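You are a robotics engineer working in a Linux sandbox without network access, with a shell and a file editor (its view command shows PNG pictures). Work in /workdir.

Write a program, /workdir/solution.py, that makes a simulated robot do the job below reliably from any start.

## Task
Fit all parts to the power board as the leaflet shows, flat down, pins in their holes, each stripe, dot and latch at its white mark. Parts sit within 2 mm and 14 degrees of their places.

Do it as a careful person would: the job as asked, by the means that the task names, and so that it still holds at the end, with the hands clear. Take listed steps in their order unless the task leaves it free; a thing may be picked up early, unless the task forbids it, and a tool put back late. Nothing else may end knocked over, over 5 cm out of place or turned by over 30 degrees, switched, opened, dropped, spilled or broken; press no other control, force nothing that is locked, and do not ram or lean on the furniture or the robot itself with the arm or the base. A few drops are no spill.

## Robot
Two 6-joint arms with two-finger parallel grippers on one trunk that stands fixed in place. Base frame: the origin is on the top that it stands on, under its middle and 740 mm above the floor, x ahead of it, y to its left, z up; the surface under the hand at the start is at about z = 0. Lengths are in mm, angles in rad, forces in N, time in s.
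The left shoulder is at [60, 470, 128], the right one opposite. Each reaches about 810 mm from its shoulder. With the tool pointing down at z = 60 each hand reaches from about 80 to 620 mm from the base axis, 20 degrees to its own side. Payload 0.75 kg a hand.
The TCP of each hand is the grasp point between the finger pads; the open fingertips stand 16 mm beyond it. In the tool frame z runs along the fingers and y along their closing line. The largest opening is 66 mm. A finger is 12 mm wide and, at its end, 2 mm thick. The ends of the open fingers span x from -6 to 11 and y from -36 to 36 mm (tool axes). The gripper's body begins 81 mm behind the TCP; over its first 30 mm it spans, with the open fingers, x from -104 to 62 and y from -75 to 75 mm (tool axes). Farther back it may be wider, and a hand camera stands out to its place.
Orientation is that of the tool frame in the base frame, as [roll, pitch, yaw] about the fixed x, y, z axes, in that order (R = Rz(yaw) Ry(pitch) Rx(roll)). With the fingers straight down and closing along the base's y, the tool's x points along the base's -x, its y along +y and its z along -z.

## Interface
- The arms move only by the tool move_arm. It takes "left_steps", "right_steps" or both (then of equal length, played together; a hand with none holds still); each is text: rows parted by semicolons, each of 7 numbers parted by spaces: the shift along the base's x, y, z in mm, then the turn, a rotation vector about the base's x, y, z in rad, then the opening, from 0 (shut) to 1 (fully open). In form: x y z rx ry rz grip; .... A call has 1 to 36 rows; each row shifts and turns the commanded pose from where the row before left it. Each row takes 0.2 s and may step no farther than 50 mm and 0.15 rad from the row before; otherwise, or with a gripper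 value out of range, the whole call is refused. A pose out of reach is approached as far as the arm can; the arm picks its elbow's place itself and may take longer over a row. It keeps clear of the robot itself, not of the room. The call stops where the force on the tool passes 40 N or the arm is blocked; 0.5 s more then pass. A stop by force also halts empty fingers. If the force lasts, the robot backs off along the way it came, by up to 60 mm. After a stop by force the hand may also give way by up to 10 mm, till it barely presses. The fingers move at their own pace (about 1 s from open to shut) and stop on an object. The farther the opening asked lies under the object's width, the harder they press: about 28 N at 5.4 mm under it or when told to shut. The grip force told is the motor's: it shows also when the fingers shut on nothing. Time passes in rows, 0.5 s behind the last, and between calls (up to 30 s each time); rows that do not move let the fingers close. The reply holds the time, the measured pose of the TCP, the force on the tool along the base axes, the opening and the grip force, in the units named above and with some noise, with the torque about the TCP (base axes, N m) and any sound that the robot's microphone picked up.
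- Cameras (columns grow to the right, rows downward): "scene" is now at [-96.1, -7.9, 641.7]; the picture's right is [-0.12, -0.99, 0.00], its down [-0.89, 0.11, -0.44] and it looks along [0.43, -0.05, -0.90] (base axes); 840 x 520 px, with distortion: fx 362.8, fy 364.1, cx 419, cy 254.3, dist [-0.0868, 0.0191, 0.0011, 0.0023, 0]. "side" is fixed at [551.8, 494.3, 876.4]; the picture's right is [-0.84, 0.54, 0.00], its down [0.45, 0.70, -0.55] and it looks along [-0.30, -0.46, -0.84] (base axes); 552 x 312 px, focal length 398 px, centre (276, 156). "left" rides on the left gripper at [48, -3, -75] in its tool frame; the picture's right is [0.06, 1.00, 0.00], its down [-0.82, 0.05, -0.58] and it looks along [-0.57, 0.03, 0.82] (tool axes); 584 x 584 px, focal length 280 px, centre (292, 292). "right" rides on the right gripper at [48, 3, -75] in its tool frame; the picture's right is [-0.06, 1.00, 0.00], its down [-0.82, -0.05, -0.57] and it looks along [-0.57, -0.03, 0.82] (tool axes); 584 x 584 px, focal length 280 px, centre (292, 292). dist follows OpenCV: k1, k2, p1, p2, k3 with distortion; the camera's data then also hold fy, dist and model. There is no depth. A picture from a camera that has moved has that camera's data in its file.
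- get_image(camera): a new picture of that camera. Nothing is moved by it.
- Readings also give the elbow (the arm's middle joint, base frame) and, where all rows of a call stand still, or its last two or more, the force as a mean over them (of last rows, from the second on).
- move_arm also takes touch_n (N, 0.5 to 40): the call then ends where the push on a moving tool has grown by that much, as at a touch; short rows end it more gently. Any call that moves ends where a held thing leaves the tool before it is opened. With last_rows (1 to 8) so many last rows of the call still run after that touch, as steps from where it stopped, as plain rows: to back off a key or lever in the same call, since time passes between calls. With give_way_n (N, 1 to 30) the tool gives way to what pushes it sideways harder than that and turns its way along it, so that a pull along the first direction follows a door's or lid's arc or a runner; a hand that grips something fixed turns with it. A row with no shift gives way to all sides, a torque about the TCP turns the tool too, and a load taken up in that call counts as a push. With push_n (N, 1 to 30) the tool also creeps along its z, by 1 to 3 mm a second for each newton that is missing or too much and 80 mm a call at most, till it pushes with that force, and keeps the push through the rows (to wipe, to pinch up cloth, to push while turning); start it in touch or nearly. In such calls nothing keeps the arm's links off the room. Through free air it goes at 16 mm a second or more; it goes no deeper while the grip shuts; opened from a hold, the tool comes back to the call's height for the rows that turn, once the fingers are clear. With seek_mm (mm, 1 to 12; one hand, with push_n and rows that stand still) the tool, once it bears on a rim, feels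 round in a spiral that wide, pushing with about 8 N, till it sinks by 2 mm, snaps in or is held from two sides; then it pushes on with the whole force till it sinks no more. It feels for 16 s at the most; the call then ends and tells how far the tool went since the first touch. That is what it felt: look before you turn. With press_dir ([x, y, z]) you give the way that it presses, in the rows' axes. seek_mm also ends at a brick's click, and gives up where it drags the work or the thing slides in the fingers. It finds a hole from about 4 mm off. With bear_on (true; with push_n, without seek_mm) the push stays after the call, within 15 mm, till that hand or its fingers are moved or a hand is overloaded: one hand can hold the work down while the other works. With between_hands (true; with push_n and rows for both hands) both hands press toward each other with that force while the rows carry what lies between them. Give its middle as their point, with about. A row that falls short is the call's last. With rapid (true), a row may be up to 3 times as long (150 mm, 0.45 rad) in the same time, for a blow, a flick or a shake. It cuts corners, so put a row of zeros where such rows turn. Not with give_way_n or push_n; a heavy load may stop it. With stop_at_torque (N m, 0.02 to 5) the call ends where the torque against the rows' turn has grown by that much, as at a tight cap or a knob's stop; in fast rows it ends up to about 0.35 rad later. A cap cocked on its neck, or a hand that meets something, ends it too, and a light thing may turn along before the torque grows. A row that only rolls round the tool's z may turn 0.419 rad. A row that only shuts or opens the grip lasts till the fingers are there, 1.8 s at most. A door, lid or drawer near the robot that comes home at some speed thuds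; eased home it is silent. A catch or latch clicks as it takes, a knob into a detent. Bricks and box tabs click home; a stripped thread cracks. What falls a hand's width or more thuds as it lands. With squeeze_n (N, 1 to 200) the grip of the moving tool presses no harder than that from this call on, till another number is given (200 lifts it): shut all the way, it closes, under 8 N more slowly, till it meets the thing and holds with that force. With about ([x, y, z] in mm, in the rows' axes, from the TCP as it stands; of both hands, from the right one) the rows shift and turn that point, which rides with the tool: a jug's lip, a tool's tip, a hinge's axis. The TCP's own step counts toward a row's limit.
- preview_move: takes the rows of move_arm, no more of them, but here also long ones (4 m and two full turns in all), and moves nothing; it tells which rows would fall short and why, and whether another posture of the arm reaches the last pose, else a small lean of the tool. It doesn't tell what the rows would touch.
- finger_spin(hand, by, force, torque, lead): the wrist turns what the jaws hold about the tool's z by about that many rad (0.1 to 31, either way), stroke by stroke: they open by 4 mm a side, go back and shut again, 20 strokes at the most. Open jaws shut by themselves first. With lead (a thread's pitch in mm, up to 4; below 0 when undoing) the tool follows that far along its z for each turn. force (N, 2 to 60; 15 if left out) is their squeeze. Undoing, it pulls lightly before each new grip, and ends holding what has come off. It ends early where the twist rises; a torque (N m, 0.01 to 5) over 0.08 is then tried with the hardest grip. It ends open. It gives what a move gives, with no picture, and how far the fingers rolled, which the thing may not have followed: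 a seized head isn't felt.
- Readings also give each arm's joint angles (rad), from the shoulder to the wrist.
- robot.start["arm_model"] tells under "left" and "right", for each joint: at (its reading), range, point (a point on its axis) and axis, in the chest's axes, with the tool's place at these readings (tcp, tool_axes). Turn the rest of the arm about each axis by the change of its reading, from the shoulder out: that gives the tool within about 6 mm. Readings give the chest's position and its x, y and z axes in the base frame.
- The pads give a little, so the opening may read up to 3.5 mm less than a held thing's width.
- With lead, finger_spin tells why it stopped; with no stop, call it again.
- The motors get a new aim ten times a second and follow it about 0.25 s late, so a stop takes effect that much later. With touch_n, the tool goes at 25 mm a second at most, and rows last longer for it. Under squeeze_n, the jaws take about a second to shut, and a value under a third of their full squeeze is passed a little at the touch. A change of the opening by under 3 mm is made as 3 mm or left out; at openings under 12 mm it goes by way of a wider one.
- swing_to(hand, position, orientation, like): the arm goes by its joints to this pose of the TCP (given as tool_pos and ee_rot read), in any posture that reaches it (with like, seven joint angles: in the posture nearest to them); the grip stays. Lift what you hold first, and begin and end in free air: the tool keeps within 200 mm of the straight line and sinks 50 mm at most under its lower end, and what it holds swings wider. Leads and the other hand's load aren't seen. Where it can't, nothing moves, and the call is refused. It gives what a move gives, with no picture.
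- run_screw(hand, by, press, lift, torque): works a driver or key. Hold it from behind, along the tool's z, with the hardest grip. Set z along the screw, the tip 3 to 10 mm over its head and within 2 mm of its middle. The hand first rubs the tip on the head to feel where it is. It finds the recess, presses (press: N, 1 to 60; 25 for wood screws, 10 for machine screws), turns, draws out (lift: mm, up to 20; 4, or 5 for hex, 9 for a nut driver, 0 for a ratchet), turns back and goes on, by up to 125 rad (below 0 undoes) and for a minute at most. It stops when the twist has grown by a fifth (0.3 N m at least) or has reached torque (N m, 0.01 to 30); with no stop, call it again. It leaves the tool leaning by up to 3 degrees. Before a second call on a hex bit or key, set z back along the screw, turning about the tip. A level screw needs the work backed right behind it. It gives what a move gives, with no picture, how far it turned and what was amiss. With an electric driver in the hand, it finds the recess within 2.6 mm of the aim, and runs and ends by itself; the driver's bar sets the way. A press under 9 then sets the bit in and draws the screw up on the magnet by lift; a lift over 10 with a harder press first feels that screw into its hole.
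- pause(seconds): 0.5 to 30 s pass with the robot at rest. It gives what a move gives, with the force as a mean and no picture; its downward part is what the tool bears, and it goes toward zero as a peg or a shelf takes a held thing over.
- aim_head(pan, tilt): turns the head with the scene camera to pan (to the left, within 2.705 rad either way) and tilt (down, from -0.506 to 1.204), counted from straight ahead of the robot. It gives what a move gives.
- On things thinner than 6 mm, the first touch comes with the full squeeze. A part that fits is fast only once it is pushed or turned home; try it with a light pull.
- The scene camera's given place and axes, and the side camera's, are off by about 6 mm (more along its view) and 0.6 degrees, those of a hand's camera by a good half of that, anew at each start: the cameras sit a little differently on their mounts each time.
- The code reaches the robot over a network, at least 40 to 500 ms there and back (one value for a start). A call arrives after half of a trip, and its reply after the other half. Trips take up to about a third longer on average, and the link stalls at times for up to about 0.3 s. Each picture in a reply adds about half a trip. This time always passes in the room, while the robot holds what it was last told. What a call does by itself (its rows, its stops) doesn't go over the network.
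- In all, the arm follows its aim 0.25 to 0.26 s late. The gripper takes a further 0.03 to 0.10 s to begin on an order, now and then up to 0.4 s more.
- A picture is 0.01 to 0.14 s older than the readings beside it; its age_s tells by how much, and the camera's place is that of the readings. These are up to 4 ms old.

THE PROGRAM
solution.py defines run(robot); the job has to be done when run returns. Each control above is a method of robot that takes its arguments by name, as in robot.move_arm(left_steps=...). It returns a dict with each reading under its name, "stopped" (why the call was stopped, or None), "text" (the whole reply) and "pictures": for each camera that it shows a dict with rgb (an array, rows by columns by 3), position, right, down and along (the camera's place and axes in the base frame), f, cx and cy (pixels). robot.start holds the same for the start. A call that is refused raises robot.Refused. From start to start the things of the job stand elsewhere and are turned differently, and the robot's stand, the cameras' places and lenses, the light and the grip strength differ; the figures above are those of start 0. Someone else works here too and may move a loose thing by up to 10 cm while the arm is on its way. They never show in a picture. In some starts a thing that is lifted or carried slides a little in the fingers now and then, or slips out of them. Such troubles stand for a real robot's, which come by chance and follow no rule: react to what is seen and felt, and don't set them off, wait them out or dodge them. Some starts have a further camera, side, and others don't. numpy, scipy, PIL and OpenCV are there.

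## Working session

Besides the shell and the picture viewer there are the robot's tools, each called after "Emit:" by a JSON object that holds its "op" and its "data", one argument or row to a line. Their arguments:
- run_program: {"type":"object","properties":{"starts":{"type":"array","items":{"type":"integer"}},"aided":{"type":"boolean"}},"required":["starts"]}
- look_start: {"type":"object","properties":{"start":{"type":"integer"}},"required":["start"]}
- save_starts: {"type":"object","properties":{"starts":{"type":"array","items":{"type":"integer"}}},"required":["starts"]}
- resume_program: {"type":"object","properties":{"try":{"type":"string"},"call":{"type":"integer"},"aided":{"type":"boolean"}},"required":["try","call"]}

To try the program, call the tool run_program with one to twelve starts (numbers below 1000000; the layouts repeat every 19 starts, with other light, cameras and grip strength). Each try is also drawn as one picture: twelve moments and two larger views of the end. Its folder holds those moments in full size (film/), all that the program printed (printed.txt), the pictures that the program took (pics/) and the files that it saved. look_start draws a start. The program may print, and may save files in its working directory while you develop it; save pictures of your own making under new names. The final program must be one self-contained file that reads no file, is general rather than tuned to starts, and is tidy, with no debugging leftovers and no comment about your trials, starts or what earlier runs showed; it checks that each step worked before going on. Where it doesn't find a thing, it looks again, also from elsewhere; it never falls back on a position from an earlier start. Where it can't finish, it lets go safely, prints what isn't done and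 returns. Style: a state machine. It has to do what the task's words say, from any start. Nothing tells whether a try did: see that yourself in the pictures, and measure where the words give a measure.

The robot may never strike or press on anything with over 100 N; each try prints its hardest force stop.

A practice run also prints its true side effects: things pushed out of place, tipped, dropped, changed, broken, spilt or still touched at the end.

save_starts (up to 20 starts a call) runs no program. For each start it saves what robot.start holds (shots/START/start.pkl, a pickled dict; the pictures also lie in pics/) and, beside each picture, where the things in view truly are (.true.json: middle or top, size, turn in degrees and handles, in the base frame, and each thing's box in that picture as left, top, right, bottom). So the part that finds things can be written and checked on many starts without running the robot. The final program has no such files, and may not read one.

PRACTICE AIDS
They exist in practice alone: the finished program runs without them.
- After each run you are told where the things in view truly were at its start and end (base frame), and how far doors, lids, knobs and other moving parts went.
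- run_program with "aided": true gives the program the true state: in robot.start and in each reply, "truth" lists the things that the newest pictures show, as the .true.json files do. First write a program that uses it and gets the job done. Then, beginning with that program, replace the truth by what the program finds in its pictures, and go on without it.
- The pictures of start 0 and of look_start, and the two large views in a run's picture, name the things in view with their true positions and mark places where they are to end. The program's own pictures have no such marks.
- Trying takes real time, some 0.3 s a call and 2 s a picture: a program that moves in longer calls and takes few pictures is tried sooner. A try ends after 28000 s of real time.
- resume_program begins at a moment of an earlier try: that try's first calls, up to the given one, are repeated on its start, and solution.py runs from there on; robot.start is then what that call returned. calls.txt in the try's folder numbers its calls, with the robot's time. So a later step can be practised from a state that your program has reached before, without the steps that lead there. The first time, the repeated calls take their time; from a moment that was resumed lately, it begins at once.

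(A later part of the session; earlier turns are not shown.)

View /workdir/tmp/b.png

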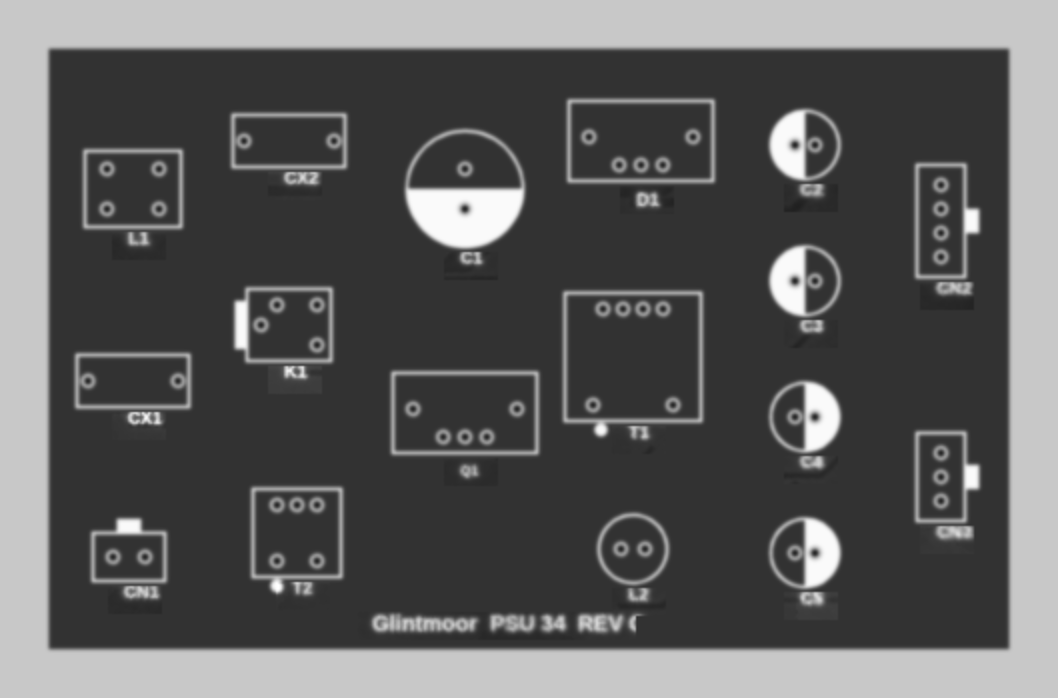

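```bash
cd /workdir; ls; wc -l src/*; cat src/70_job.py
```

```text
dev
pics
runs
shots
solution.py
src
start0
tmp
    17 src/00_head.py
   175 src/10_geometry.py
   219 src/20_board.py
   248 src/30_parts.py
    53 src/35_colours.py
   276 src/40_vision.py
   127 src/45_room.py
   274 src/50_arm.py
   166 src/55_survey.py
   258 src/60_plan.py
   448 src/70_job.py
  2261 total


# ---------------------------------------------------------------- the job

# Doubts of a part's pose (mm, rad): one that rests, in the base's axes, and one that is held, in the tool's.
RESTING = (1.5, 1.5, 0.2, 0.01, 0.01, 0.05)
GRIPPED = (0.4, 1.0, 0.4, 0.02, 0.04, 0.02)
SLIPPED = (3.0, 1.0, 3.0, 0.05, 0.3, 0.05)
SURVEY_SPOTS = [(120, 60), (130, 230), (120, 360), (-20, 370), (-160, 330), (-200, 200), (-190, 60)]


class Job:
    """The state machine. Each state is a method that does one step, checks it and gives the next state."""
    PATIENCE = 10  # setbacks over one place

    def __init__(self, robot):
        self.robot, self.rng, self.print = robot, np.random.default_rng(0), Print()
        self.arms = [Arm(robot, name) for name in SIDES]
        self.room = self.arm = self.place = self.part = self.step = None
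        self.hold = None  # the part's pose in the tool frame, while it is held
        self.setbacks = collections.Counter()
        self.shunned = collections.defaultdict(list)  # for each kind, where a close look did not find it
        self.reviews = 0

    def run(self):
        state = self.prepare
        while state:
            note(state=state, job=self) #D
            try:
                state = state()
            except (Setback, self.robot.Refused) as setback:
                note('SETBACK', state.__name__, setback) #D
                self.setbacks[self.place] += 1
                state = self.recover if self.setbacks[self.place] < 2 * self.PATIENCE else self.finish

    # ------------------------------------------------------------ looking

    def use(self, arm):
        """Makes this arm the one at work, and parks the other."""
        if self.arm not in (None, arm):
            self.arm.travel(self.room.blocks(), Arm.PARK)
        self.arm = arm

    def look_at(self, target, ranges, cost):
        """A view of the target from a posture that is free, easy and cheap by this cost of joints and eye."""
        arm, blocks = self.arm, self.room.blocks()
        wary = blocks + [slab(pose(), (2000, 2000), 35)]
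        q, eyes = arm.viewpoints(target, ranges, self.rng)
        costs = arm.strain(q) + cost(np.nan_to_num(q), unit(eyes - target))
        for _ in range(8):
            k, _ = cheapest(costs, lambda some: np.where(arm.clearance(wary, q[some]) < AMPLE, np.inf, 0))
            path = None if k is None else arm.route(blocks, q[k])
            if path is not None:
                arm.move(path)
                return arm.look()
            costs[k] = np.inf
        raise Setback('no view')

    def look_down_at(self, target):
        return self.look_at(target, (250, 280), lambda q, up: 0.15 * abs(q - self.arm.q).max(1) + 8 * (1 - up[:, 2]))

    def look_round(self, target, count, views=(), steep=0.75):
        """Close views of the target, each from another side."""
        views = list(views)

        def cost(q, up):
            alike = sum((up @ unit(view.pose[:3, 3] - target)).clip(0) ** 6 for view in views)
            return 0.2 * abs(q - self.arm.q).max(1) + 2.5 * alike + 8 * (steep - up[:, 2]).clip(0)

        while len(views) < count:
            views.append(self.look_at(target, (130, 160), cost))
        return views

    def sweep(self, arm):
        """Views from above of this arm's half of the work area."""
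        self.use(arm)
        return [self.look_down_at(carry(self.room.station, (x, y * arm.side, 10))) for x, y in SURVEY_SPOTS]

    def seek_board(self, view):
        """The camera's pose over the board, which may be well off its guess, or None."""
        board, told = self.room.board, view.pose
        _, found, scale = self.print.search(view, board, 60, np.radians(np.arange(-9, 10, 3)), (0.88, 0.94, 1, 1.06, 1.13))
        found[:3, 3] = told[:3, 3] + (found[:3, 3] - told[:3, 3]) / scale
        view.pose = board @ inv(found) @ told
        points, _ = self.print.register(view, board, (20, 0.1))
        camera, view.pose = inv(board) @ view.pose, told
        return camera if len(points) > 25 else None

    def loose(self, kind):
        return [part for part in self.room.parts if part.shape.kind == kind and not part.place]

    def open_places(self):
        return [place for place in PLACES if all(part.place != place for part in self.room.parts)]

    def discover(self, chart, kind, count, *barred):
        known = [part.block for part in self.room.parts] + self.room.fixtures() + self.shunned[kind] + list(barred)
        found = chart.find(shapes()[kind], count, known + [slab(pose(), (25, 900), 100)], self.rng)
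        note('found', kind, [(p.shape.kind[:7], round(p.quality, 1), p.middle.round()) for p in found]) #D
        self.room.parts += found

    # ------------------------------------------------------------ states: getting to know the place

    def prepare(self):
        """Parks the arms, and finds the board and the station with the head's camera."""
        for arm in self.arms:
            arm.swing(Arm.PARK)
        self.arm = None
        for pan, tilt in ((0, 1.1), (0.3, 1.0), (-0.3, 1.0), (0, 0.85)):
            self.robot.aim_head(pan=pan, tilt=tilt)
            view = View(self.robot.get_image(camera='scene')['pictures']['scene'])
            score, board, _ = self.print.search(view, pose(p=(310, 0, BOARD_Z)), 180, np.radians(np.arange(0, 360, 4)))
            if score > 0.6:
                view.gain = balance([view], board)
                station, share = find_station([view], 2.0, np.radians(np.arange(-20, 21)))
                if share > 0.6:
                    self.room = Room(station, board)
                    return self.calibrate
        raise Setback('the board is not to be seen')

    def calibrate(self):
        """Learns where the hands truly are from their views of the board, and surveys the parts."""
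        sightings, views = [], {}
        for arm in self.arms:
            self.use(arm)
            mine = []

            def cost(q, up):
                apart = lengths((q[:, None] - [view.q for view in mine + [arm]]) * [2, 1, 1, 1, 1, 0.6]).min(1)
                return 0.5 * abs(q - arm.q).max(1) - apart.clip(0, 1.2) * bool(mine) + 3 * (0.75 - up[:, 2]).clip(0)

            for _ in range(14):
                target = carry(self.room.board, self.rng.uniform(-1, 1, 3) * (50, 30, 0))
                view = self.look_at(target, (230, 270) if len(mine) < 2 else (170, 240), cost)
                camera = self.seek_board(view)
                if camera is not None:
                    mine.append(view)
                    sightings.append((arm, view.q, camera))
                    self.room.board, misses = calibrate(self.arms, sightings, self.room.board)
                    if (misses[-len(mine):] < 3).sum() >= 8:
                        break
            else:
                raise Setback('the arm could not be measured')
            note('calibrated', arm.name, misses.round(1)) #D
            arm.gain = balance(mine, self.room.board)
            views[arm] = mine + self.sweep(arm)
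        for arm, view in ((arm, view) for arm in views for view in views[arm]):
            view.tool, view.gain = arm.tool_at(view.q), arm.gain
            view.pose = view.tool @ arm.mount
        self.views = sum(views.values(), [])
        return self.survey

    def survey(self):
        """Finds the station's edges and the parts in the views."""
        views, self.views = self.views, None
        self.room.station, _ = find_station(views, 1.0, yaw_of(self.room.station) + np.radians(np.arange(-3, 3.1, 0.25)))
        self.room.slits = [slit for side in SLITS for slit in find_slits(views, self.room.station, side)]
        chart = Chart(self.room, views)
        for kind in KINDS:
            lacking = sum(place.kind == kind for place in PLACES) - len(self.loose(kind))
            if lacking > 0:
                self.discover(chart, kind, lacking, Block(self.room.board, (*BOARD_HALF + 14, 60)))
        return self.choose

    # ------------------------------------------------------------ states: one part

    def choose(self):
        """Takes the next place of the leaflet, and the nearest part for it."""
        places = [place for place in self.open_places() if self.setbacks[place] < self.PATIENCE]
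        if not places:
            return self.review
        self.place = places[0]
        seat = (self.room.board @ self.place.pose)[:3, 3]
        self.part = min(self.loose(self.place.kind), default=None,
                        key=lambda part: norm(part.middle - seat) - 300 * part.named)
        return self.examine if self.part else self.search

    def search(self):
        """Looks for a part that is not where it was: round that spot first, then everywhere."""
        kind = self.place.kind
        if self.part:
            spot = self.part.middle
            self.room.parts.remove(self.part)
            self.part, before = None, len(self.loose(kind))
            views = [self.look_down_at(spot * (1, 1, 0) + shift) for shift in 60 * rz(np.arange(3) * 2.1)[:, :, 0]]
            self.discover(Chart(self.room, views), kind, 1)
            if len(self.loose(kind)) > before:
                return self.choose
        if not self.loose(kind):
            self.room.parts = [part for part in self.room.parts if part.named or part.quality > 2.5]
            arms = sorted(self.arms, key=lambda arm: arm is not self.arm)
            views = [view for arm in arms for view in [*self.sweep(arm), self.look_down_at(self.room.board[:3, 3])]]
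            self.discover(Chart(self.room, views), kind, 1)
        if not self.loose(kind):
            self.shunned[kind].clear()
            self.setbacks[self.place] += 2
            raise Setback(f'the {kind} is not to be seen')
        return self.choose

    def examine(self):
        """Finds from close by how the part lies."""
        part, shape = self.part, self.part.shape
        step = plan(self.room, self.arms, part, self.place, self.rng)
        self.use(step.arm if step.cost < np.inf else self.arms[int(part.middle[1] < 0)])
        views = self.look_round(part.middle, 3)
        floor = float(self.room.floor_at(part.middle))
        where = views, shape, part.middle, 12, floor, self.rng, [part.pose]
        seen = identify(*where, rivals=not part.named)
        last = follow(views[-1:], seen.shape, seen.pose, RESTING, floor=floor)
        note('examined', seen.shape.kind, 'q %.1f last %.1f tilt %.0f' % (seen.quality, last.quality, np.degrees(np.arccos(seen.pose[2, 2]))), #D
             seen.middle, 'moved', seen.middle - part.middle, '%.0f' % np.degrees(turned_by(shape, seen.pose, part.pose)), fit=(seen.shape.kind, seen.pose, 3)) #D
        if min(seen.quality, last.quality + 0.7) < seen.shape.poor:
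            self.shunned[shape.kind].append(Block(pose(p=part.middle), (8, 8, 40)))
            self.setbacks[self.place] += 1
            return self.search
        if seen.shape is not shape:
            part.shape, part.pose, part.named = seen.shape, seen.pose, True
            return self.choose
        upright = seen.pose[2, 2] > 0.8
        if shape.round and shape.two_way and upright:
            part.spun = part.spun and part.named and part.pose[2, 2] > 0.8
            R = turn_onto(part.pose[:3, 2], seen.pose[:3, 2]) @ part.pose[:3, :3]
            seen.pose = pose(R, seen.pose[:3, 3])
        else:
            part.spun = True
        part.pose, part.quality, part.named, part.read = seen.pose, seen.quality, True, upright
        return self.grasp

    def grasp(self):
        """Takes the part, keeping it in sight on the way down, and lifts it."""
        part, shape = self.part, self.part.shape
        step = plan(self.room, self.arms, part, self.place, self.rng)
        if step.cost == np.inf:
            raise Setback('no way to grip it')
        self.use(step.arm)
        arm, floor = self.arm, float(self.room.floor_at(part.middle))
        note('plan', arm.name, 'cost %.1f' % step.cost, 'final' if step.final else 'rest %.0f' % step.end[2, 2], 'open %.1f' % step.opening, #D
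             'closing', step.grip[:3, 1], 'tilt %.0f' % np.degrees(np.arccos(-(part.pose @ step.grip)[2, 2]))) #D

        def goal(height):
            tool = part.pose @ step.grip
            return moved(tool, height * way_out(tool))

        def keep_in_sight():
            fit = follow([arm.look()], shape, part.pose, RESTING, floor=floor)
            note(' sight q %.1f' % fit.quality, gap(fit.pose, part.pose) * [1, 1, 1, 57, 57, 57], fit=(shape.kind, fit.pose, 1)) #D
            if fit.quality < shape.poor - 0.7:
                raise Setback('it is not where it was')
            part.pose = fit.pose

        arm.grip = step.opening
        arm.travel(self.room.blocks(), arm.joints_for(goal(HOVER)))
        keep_in_sight()
        arm.line(goal(16))
        keep_in_sight()
        for height in (6, 0):
            arm.nudge(gap(goal(height), arm.tool)[:3])
        miss = gap(arm.tool, goal(0))
        note(' arrived', miss[:3] @ arm.tool[:3, :3], miss[3:] * 57, 'dz %.1f' % miss[2], arm.reply[arm.name + '_wrist_force']) #D
        keep_in_sight()
        if miss[2] > 3.5:
            self.room.failures.append(goal(0))
            raise Setback('the fingers did not get down')
        hold = inv(arm.tool) @ part.pose
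        arm.set_grip(0)
        self.hold = squared(shape, hold)
        note(' shut %.1f of %.1f' % (arm.opening, width_in(shape, inv(self.hold))), arm.reply[arm.name + '_grip_force']) #D
        if not self.holding():
            self.room.failures.append(goal(0))
            raise Setback('the fingers shut on nothing')
        arm.line(moved(arm.tool, HOVER * EZ))
        self.see_hold(arm.look(), first=True)
        return self.carry

    def holding(self):
        """Whether the part is still between the fingers; if so, the room is told where it is."""
        if self.hold is not None and self.arm.opening < 5:
            self.hold = None
        if self.hold is None:
            self.arm.load = np.zeros((0, 3))
        else:
            self.arm.load, self.part.pose = carry(self.hold, self.part.shape.hull), self.arm.tool @ self.hold
        return self.hold is not None

    def see_hold(self, view, first=False):
        """Corrects by a view how the part sits in the fingers; gives how it seems to sit now."""
        if not self.holding():
            raise Setback('it slipped out')
        shape, tool, guess = self.part.shape, self.arm.tool, self.part.pose
        fit = follow([view], shape, guess, GRIPPED, tool[:3, :3], held=True)
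        shift = norm(carry(fit.pose, shape.middle) - self.part.middle)
        slipped = fit.quality < 0.8 * self.part.quality or shift > 1.2
        note(' hold q %.1f' % fit.quality, np.kron(np.eye(2), tool[:3, :3].T) @ gap(fit.pose @ pose(p=shape.middle), guess @ pose(p=shape.middle)) * [1, 1, 1, 57, 57, 57], 'open %.1f' % self.arm.opening, fit=(shape.kind, fit.pose, 1)) #D
        if slipped:
            fits = [follow([view], shape, moved(guess, spin=angle * tool[:3, 1]), SLIPPED, tool[:3, :3], held=True)
                    for angle in (0, -0.2, 0.2)]
            other = max(fits, key=lambda fit: fit.score)
            note('  slip? q %.1f' % other.quality, other.score / fit.score, np.kron(np.eye(2), tool[:3, :3].T) @ gap(other.pose @ pose(p=shape.middle), guess @ pose(p=shape.middle)) * [1, 1, 1, 57, 57, 57]) #D
            if other.score > 1.15 * fit.score and other.quality > shape.poor - 0.4:
                fit = other
        if first or slipped:
            self.hold, self.part.quality = inv(tool) @ fit.pose, fit.quality
            self.holding()
        return inv(tool) @ fit.pose

    def carry(self):
        """Decides where the held part goes, and brings it over there."""
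        arm, part = self.arm, self.part
        self.step = Planner(self.room, self.arms, part, self.place, arm).first_step()
        note('carry', 'cost %.1f' % self.step.cost, 'final' if self.step.final else 'rest %.0f' % self.step.end[2, 2], self.step.end[:3, 3]) #D
        if self.step.cost == np.inf:
            raise Setback('no way on with this grip')
        arm.travel(self.room.blocks(part), arm.joints_for(moved(self.step.end @ inv(self.hold), HOVER * EZ)))
        if self.step.final:
            return self.insert
        return self.stand if self.step.end[2, 2] > 0.9 and not part.shape.stands else self.set_down

    def let_go(self, room):
        arm = self.arm
        self.holding()
        before = arm.tool #D
        arm.set_grip(width_in(self.part.shape, inv(self.hold)) + room)
        self.hold = None
        self.holding()
        opened = arm.tool #D
        goal = moved(arm.tool, 12 * way_out(arm.tool))
        arm.line(goal)
        note(' let go', arm.opening, gap(opened, before)[:3], 'lift', gap(arm.tool, goal) * [1, 1, 1, 57, 57, 57]) #D
        arm.line(moved(goal, (HOVER - 12) * way_out(goal)))

    def way_to(self, end, view):
        """The tool's pose at which the held part would be at end, and the part's way there."""
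        hold = self.see_hold(view)
        note(' miss', gap(self.arm.tool @ hold, end) * [1, 1, 1, 57, 57, 57], self.arm.reply[self.arm.name + '_wrist_force']) #D
        return end @ inv(hold), gap(end, self.arm.tool @ hold)[:3]

    def set_down(self):
        """Rests the part on a floor, so that it can be taken another way."""
        arm, end = self.arm, self.step.end
        arm.line(moved(self.way_to(end, arm.look())[0], 14 * EZ))
        goal = self.way_to(end, arm.look())[0]
        for height in (4, -0.7):
            arm.nudge((gap(goal, arm.tool)[2] + height) * EZ)
        note(' down', gap(arm.tool @ self.hold, end) * [1, 1, 1, 57, 57, 57], arm.reply[arm.name + '_wrist_force']) #D
        self.let_go(PICK_ROOM)
        self.setbacks[self.place] += 0.5
        return self.choose

    def feed(self, aim):
        """Lowers the part, slides it to and fro till its pins drop in, and pushes it home."""
        arm, down = self.arm, [0, 0, -1]
        arm.line(moved(aim()[0], 17 * EZ))
        for height in (8, 2):
            arm.nudge(aim()[1] + height * EZ)
        for attempt in range(12):
            way = aim()[1]
            if way[2] > -1.5:
                note('in after', attempt) #D
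                return arm.play([np.zeros(6)] * 4, push_n=7, press_dir=down)
            beyond = min(0.4 * attempt, 2.2) * rz(2.6 * attempt)[:, 0]
            arm.nudge(way * (1, 1, 0) + beyond, stride=0.7, rest=6, push_n=4, press_dir=down)
        self.room.failures.append(arm.tool)
        raise Setback('the pins did not drop in')

    def stand(self):
        """Stands the part in a slit of the foam, so that it can be taken from above."""
        self.feed(lambda: self.way_to(self.step.end, self.arm.look()))
        self.let_go(PICK_ROOM)
        self.setbacks[self.place] += 0.5
        return self.choose

    def insert(self):
        """Puts the part into its holes, by the print round them."""
        on_board = inv(self.room.board) @ self.step.end

        def aim():
            view = self.arm.look()
            board, count = self.print.track(view, self.room.board, carry(self.room.board, on_board[:3, 3]), 3)
            note(' board', count, gap(board @ on_board, self.room.board @ on_board)[[0, 1, 5]] * [1, 1, 57]) #D
            if count < 3:
                raise Setback('the print is not to be seen')
            self.room.shift_board(board)
            return self.way_to(board @ on_board, view)

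        self.feed(aim)
        self.let_go(BOARD_ROOM)
        return self.check

    def seated(self, part, place, views):
        seat = self.room.board @ place.pose
        if part.shape.two_way and seat[:3, 0] @ part.pose[:3, 0] < 0:
            seat = seat @ pose(rz(np.pi))
        fit = locate(views, part.shape, carry(seat, part.shape.middle), 3, BOARD_Z, self.rng, [seat])
        miss = gap(fit.pose @ pose(p=part.shape.middle), seat @ pose(p=part.shape.middle))
        note('CHECK', place.label, 'q %.1f' % fit.quality, miss * [1, 1, 1, 57, 57, 57], fit=(part.shape.kind, fit.pose, len(views))) #D
        part.pose = fit.pose
        spin = not (part.shape.round and part.shape.two_way)
        return (fit.quality > part.shape.poor - 0.7 and norm(miss[:2]) < 1.8 and miss[2] < 1.8
                and turned_by(part.shape, fit.pose, seat, spin) < 0.22)

    def check(self):
        """Makes sure that the part sits flat at its place, the right way round."""
        views = self.look_round(self.part.middle, 2, [self.arm.look()], steep=0.8)
        if not self.seated(self.part, self.place, views):
            raise Setback('it does not sit right')
        self.part.place = self.place
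        return self.choose

    # ------------------------------------------------------------ states: setbacks and the end

    def recover(self):
        """Gets the hand clear, and takes the work up again."""
        if self.room is None or not self.room.parts and self.place is None:
            return self.prepare
        arm = self.arm
        if not self.holding() and arm.grip < 5:
            arm.set_grip(30)
        if arm.clearance(self.room.blocks(*[self.part] * self.holding()), arm.q) < AMPLE:
            arm.line(moved(arm.tool, HOVER * way_out(arm.tool)))
        if self.holding():
            self.see_hold(arm.look())
            return self.carry
        return self.choose

    def review(self):
        return self.finish

    def finish(self):
        if self.room:
            self.arm.travel(self.room.blocks(), Arm.PARK)
        undone = [place.label for place in (self.open_places() if self.room else PLACES)]
        print('Not fitted: ' + ', '.join(undone) if undone else 'All parts are fitted.')


def squared(shape, hold):
    """How a part that lay so between the open fingers sits once they have shut on it."""
    closing = hold[1, :3]
    if shape.round and abs(closing[2]) < 0.7:
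        normal = unit(closing * (1, 1, 0))
    else:
        normal = np.sign(closing) * (abs(closing) == abs(closing).max())
    R = turn_onto(hold[:3, :3] @ normal, EY) @ hold[:3, :3]
    across = (shape.hull - shape.middle) @ R[1]
    middle = carry(hold, shape.middle) * (1, 0, 1) - EY * (across.max() + across.min()) / 2
    return pose(R, middle - R @ shape.middle)


def run(robot):
    Job(robot).run()
```

```bash
cd /workdir; cat src/50_arm.py
```

```text
# ---------------------------------------------------------------- one arm

FULL_OPENING = 66.0


class Setback(Exception):
    """A step did not go as planned."""


def twist_at(point, origin, axes):
    """How a shift along, and a turn about, these axes at origin move a pose at point."""
    J = np.zeros((6, 6))
    J[:3, :3] = J[3:, 3:] = axes
    J[:3, 3:] = np.cross(axes.T, point - origin).T
    return J


def cheapest(costs, penalties, batch=24, limit=np.inf):
    """The index with the least sum of cost and penalty, and that sum; penalties are dear to work out."""
    order, best = np.argsort(costs), None
    for first in range(0, len(order), batch):
        some = order[first:first + batch]
        some = some[costs[some] < limit]
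        if not len(some):
            break
        totals = costs[some] + penalties(some)
        if totals.min() < limit:
            best, limit = some[totals.argmin()], totals.min()
    return best, limit


class Arm:
    """An arm. Its joint angles are as the motors read them; its poses are the true ones, once calibrated."""
    PARK = np.array([0.1, -0.2, 1.55, 0, 1.7, 0])

    def __init__(self, robot, name):
        self.robot, self.name, self.side, self.rng = robot, name, SIDES[name], np.random.default_rng(1)
        self.errors = np.zeros(18)  # of its base (6), its joints' zeros (6) and its camera's mount (6)
        self.bias = np.zeros(6)  # of the joints' readings against those that come with a picture
        self.edge = np.zeros(6)  # where each joint's command lies in its play, from -1 to 1
        self.grip, self.gain = FULL_OPENING, np.ones(3)
        self.load = np.zeros((0, 3))  # the corners of what it holds, in the tool frame
        self.take(robot.start)

    def take(self, reply):
        self.reply, self.opening = reply, reply[self.name + '_opening']
        self.force = np.array(reply[self.name + '_wrist_force'], float)
        self.q = np.delete(reply[self.name + '_joint angles'], 2) + self.bias

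    def tool_at(self, q):
        return small(self.errors[:6]) @ forward(self.side, q + self.errors[6:12])

    def joints_for(self, T):
        return inverse(self.side, inv(small(self.errors[:6])) @ T) - self.errors[6:12]

    @property
    def mount(self):
        return small(self.errors[12:]) @ camera_mount(self.side)

    @property
    def tool(self):
        return self.tool_at(self.q)

    def look(self):
        view = View(self.robot.get_image(camera=self.name)['pictures'][self.name])
        change = wrap(inverse(self.side, view.told @ inv(camera_mount(self.side))) - self.q)
        if abs(change).max() < 0.1:
            self.bias, self.q = self.bias + 0.3 * change, self.q + change
        view.q, view.tool, view.opening, view.gain = self.q, self.tool, self.opening, self.gain
        view.pose = view.tool @ self.mount
        note(view=view, arm=self.name) #D
        return view

    def jacobian(self, q, point):
        """How each of the errors moves a pose at this point that rides on the hand."""
        q = q + self.errors[6:12]
        T, elbow, wrist = links(self.side, q)
        s, upper = -self.side, rz(-self.side * q[0])
        fore = upper @ ry(q[1] + q[2])
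        axes = np.array([s * EZ, upper[:, 1], upper[:, 1], s * fore[:, 2],
                         (fore @ rz(s * q[3]))[:, 1], s * T[:3, 2]])
        pivots = np.array([shoulder(self.side)] * 2 + [elbow] + [wrist] * 3)
        return np.c_[twist_at(point, np.zeros(3), np.eye(3)), np.r_[np.cross(axes, point - pivots).T, axes.T],
                     twist_at(point, T[:3, 3], T[:3, :3])]

    def strain(self, q):
        """A cost that grows toward the ends of the joints' ranges and the singular postures."""
        room = np.minimum(q - JOINT_MIN, JOINT_MAX - q)
        room[..., 4] = np.minimum(room[..., 4], q[..., 4] + self.errors[10] - JOINT_MIN[4])
        cost = ((1 - room / (0.1, 0.2, 0.3, 0.5, 0.4, 0.3)).clip(0) ** 2).sum(-1) + 0.15 * q[..., 3] ** 2
        return np.where((room > 0).all(-1), cost, np.inf)

    def limb_clearance(self, blocks, q):
        _, elbow, wrist = links(self.side, q + self.errors[6:12])
        crook = elbow - (rz(-self.side * q[..., 0]) @ ry(q[..., 1]))[..., 0] * UPPER_ARM[0]
        limbs = np.stack([crook, elbow, *(wrist + share * (elbow - wrist) for share in (0.15, 0.3, 0.45, 0.6))], -2)
        return clearance(blocks, carry(small(self.errors[:6]), limbs), np.array([10, 50, 35, 35, 35, 35]))

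    def clearance(self, blocks, q):
        """How far the arm and its load keep from the blocks in each of these postures."""
        points, radii, spread = hand_balls()
        points = carry(self.tool_at(q), np.vstack([points + spread * self.grip_width, self.load]))
        return np.minimum(clearance(blocks, points, np.r_[radii, np.zeros(len(self.load))]),
                          self.limb_clearance(blocks, q))

    @property
    def grip_width(self):
        return max(self.grip, self.opening)

    @staticmethod
    def friction(q):
        """How far gravity takes each joint past its command, and half the play about that."""
        reach = ry(q[1])[0] @ UPPER_ARM
        return (np.array([0, 13.8 + 0.055 * reach, 6.5, 0, 0, 0]) / 1000,
                np.array([3, 15.4 + 0.028 * reach, 8.5, 3, 4.5, 4]) / 1000)

    def feel(self):
        """Reads from the friction in the motors' torques where each joint lies in its play; the hand must be free."""
        wrist = links(self.side, self.q + self.errors[6:12])[2]
        torques = -np.r_[self.force / 1000, self.reply[self.name + '_torque']] @ self.jacobian(self.q, wrist)[:, 6:12]
        self.edge = ((torques + (0, 0.3, 0, 0, 0, 0)) / (0.3, 1.1, 1.0, 0.15, 0.22, np.inf)).clip(-1, 1)

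    def command_for(self, q, edge):
        sag, play = self.friction(q)
        return q - sag + play * edge

    def rows(self, start, end, stride):
        for count in itertools.count(1):
            poses = forward(self.side, np.linspace(start, end, count + 1))
            steps = np.c_[np.diff(poses[:, :3, 3], axis=0), turn_vector(poses[1:, :3, :3] @ inv(poses[:-1])[:, :3, :3])]
            if lengths(steps[:, :3]).max() <= stride and lengths(steps[:, 3:]).max() <= 0.14:
                return list(steps)

    def play(self, steps, **options):
        for first in range(0, len(steps), 36):
            text = '; '.join('%.3f %.3f %.3f %.6f %.6f %.6f %.4f' % (*step, self.grip / FULL_OPENING)
                             for step in steps[first:first + 36])
            self.take(self.robot.move_arm(**{self.name + '_steps': text}, **options))
            if self.reply['stopped'] or 'out of reach' in self.reply['text']:
                self.edge = np.zeros(6)
                raise Setback(self.reply['stopped'] or 'the arm fell short')

    def move(self, path, stride=45.0, share=1.0, rest=0):
        """Goes by the joints through these postures, taking up this share of their play as they reverse."""
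        q, edge, steps = self.q, self.edge, []
        aim = self.command_for(q, edge)
        for goal in path:
            turned = np.where(abs(goal - q) > 0.0007, np.sign(goal - q), edge)
            slack = share * (turned - edge) * self.friction(q)[1]
            if abs(slack).max() > 0.01 and abs(goal - q).max() > 0.01:
                steps += self.rows(aim, aim + slack, stride)
                aim, slack = aim + slack, 0
            end = aim + slack + self.command_for(goal, turned) - self.command_for(q, turned)
            steps += self.rows(aim, end, stride)
            far, aim, q, edge = abs(goal - q) > 0.01, end, goal, turned
        self.play(steps + [np.zeros(6)] * rest)
        sag, play = self.friction(self.q)
        self.edge = np.where(far, edge, ((aim - self.q + sag) / play).clip(-1, 1))

    def line(self, goal, stride=12.0, **options):
        """Goes straight to this pose of the tool."""
        way = gap(goal, self.tool)
        shares = np.linspace(0, 1, 2 + int(norm(way[:3]) / 25))[1:]
        path = self.joints_for(np.array([moved(self.tool, share * way[:3], share * way[3:]) for share in shares]))
        if not abs(np.diff([self.q, *path], axis=0)).max() < 0.8:
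            raise Setback('no straight way')
        self.move(path, stride, **options)

    def nudge(self, shift, twist=0.0, stride=4.0, share=0.8, rest=0, **options):
        """Makes a short shift and a twist about the upright, drawn out sideways by what the joints' play will swallow."""
        sag, play = self.friction(self.q)
        aim, step, height = self.command_for(self.q, self.edge), np.array(shift, float), self.tool[2, 3]

        def end(step):
            return inverse(self.side, moved(forward(self.side, aim), step, twist * EZ))

        for _ in range(30):
            change = end(step) - aim
            real = change - change.clip(-share * play * (1 + self.edge), share * play * (1 - self.edge))
            step[:2] += 0.8 * (shift - (self.tool_at(self.q + real) - self.tool)[:3, 3])[:2]
        if not norm(step - shift) < 15:
            raise Setback('no straight way')
        count = max(1, math.ceil(norm(step) / stride), math.ceil(abs(twist) / 0.07))
        self.play([np.r_[step, 0, 0, twist] / count] * count + [np.zeros(6)] * rest, **options)
        if 'push_n' in options:
            step[2] = self.tool[2, 3] - height
        self.edge = ((end(step) - self.q + sag) / play).clip(-1, 1)

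    def set_grip(self, width):
        self.grip = float(np.clip(width, 0, FULL_OPENING))
        self.play([np.zeros(6)])

    def route(self, blocks, goal):
        """Postures that lead to goal with room to spare, or None."""
        if np.isnan(goal).any():
            return None
        least = self.clearance(blocks, np.array([self.q, goal]))
        ends = self.tool_at(np.array([self.q, goal]))

        def free(path):
            if np.isnan(path).any():
                return False
            postures = np.vstack([np.linspace(a, b, 2 + int(abs(b - a).max() / 0.03)) for a, b in zip(path, path[1:])])
            tips = self.tool_at(postures)[:, :3, 3]
            needed = np.minimum(least - 0.5 + 0.25 * lengths(tips[:, None] - ends[:, :3, 3]), 12).min(1)
            return all((self.clearance(blocks, postures[first::4]) >= needed[first::4]).all() for first in (0, 2, 1, 3)
                       if first < len(postures))

        def steps_from(q):
            steps = q + self.rng.normal(0, (0.3, 0.3, 0.3, 0.3, 0.3, 0.01), (80, 6))
            steps = steps.clip(np.minimum(JOINT_MIN, q), np.maximum(JOINT_MAX, q))
            steps = steps[np.argsort(-self.tool_at(steps)[:, 2, 3])]
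            return itertools.islice((step for step in steps if free([q, step])), 8)

        def paths():
            inward = -unit((ends[:, :3, 3] - shoulder(self.side)) * [1, 1, 0])
            for height, back in ((0, 0), (70, 0), (110, 0), (110, 50), (170, 70), (240, 120)):
                rise = (height - ends[:, 2, 3]).clip(0)
                yield self.joints_for(moved(ends, rise[:, None] * EZ + back * inward))[rise + back > 0]
            pairs = list(itertools.product(steps_from(self.q), steps_from(goal)))
            yield from pairs
            yield from ((a, self.PARK, b) for a, b in pairs)

        if least[1] < -3:
            return None
        return next(([*vias, goal] for vias in paths() if free([self.q, *vias, goal])), None)

    def travel(self, blocks, goal):
        path = self.route(blocks, goal)
        if path is None:
            raise Setback('no free way')
        self.move(path)

    def swing(self, q):
        T = forward(self.side, q)
        self.take(self.robot.swing_to(hand=self.name, position=T[:3, 3].tolist(),
                                      orientation=Rotation.from_matrix(T[:3, :3]).as_euler('xyz').tolist(),
                                      like=np.insert(q, 2, 0).tolist()))

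    def viewpoints(self, target, ranges, count=700):
        """Postures at random whose camera has the target in view, and where the camera then is."""
        rng, outward = self.rng, math.atan2(*(target - shoulder(self.side))[1::-1])
        R = (rz(outward) @ ry(rng.uniform(-0.9, 0.55, count)) @ rx(rng.normal(0, 0.25, count))
             @ rz(rng.uniform(-np.pi, np.pi, count)) @ DOWN)
        seen = unit(np.c_[rng.uniform(-0.1, 0.1, count), rng.uniform(-0.4, 0, count), np.ones(count)])
        local = carry(self.mount, seen * rng.uniform(*ranges, (count, 1)))
        tools = pose(R, target - np.einsum('nij,nj->ni', R, local))
        return self.joints_for(tools), carry(tools, self.mount[:3, 3])


def calibrate(arms, sightings, board):
    """Fits the arms' errors and the board's pose to the cameras' poses as the board showed them."""
    doubt = np.r_[[3] * 3, [0.006] * 3, [0.008, 0.02, 0.02, 0.06, 0.06, 0.06], [4] * 3, [0.008] * 3]
    weight = 1 / np.r_[np.tile(doubt, len(arms)), 100, 100, 1]
    noise, focus = np.repeat([0.15, 0.0006], 3), pose(p=(0, 0, 110))
    for damping in (100, 30, 10, 3, 2, 2):
        A, b, misses = [np.diag(weight)], [-weight * np.r_[np.ravel([a.errors for a in arms]), 0, 0, 0]], []
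        for arm, q, camera in sightings:
            expected = arm.tool_at(q) @ arm.mount @ focus
            miss = gap(board @ camera @ focus, expected) / noise
            J, first = np.zeros((6, len(weight))), 18 * arms.index(arm)
            J[:, first:first + 18] = arm.jacobian(q, expected[:3, 3])
            J[:, -3:] = -twist_at(expected[:3, 3], board[:3, 3], np.eye(3))[:, [0, 1, 5]]
            misses.append(norm(miss) / 6 ** 0.5)
            trust = 1 / math.hypot(1, misses[-1] / damping)
            A.append(trust * J / noise[:, None])
            b.append(trust * miss)
        x = np.linalg.lstsq(np.vstack(A), np.concatenate(b), rcond=None)[0]
        for k, arm in enumerate(arms):
            arm.errors = arm.errors + x[18 * k:18 * k + 18]
        board = moved(board, (x[-3], x[-2], 0), x[-1] * EZ)
    return board, np.array(misses)
```

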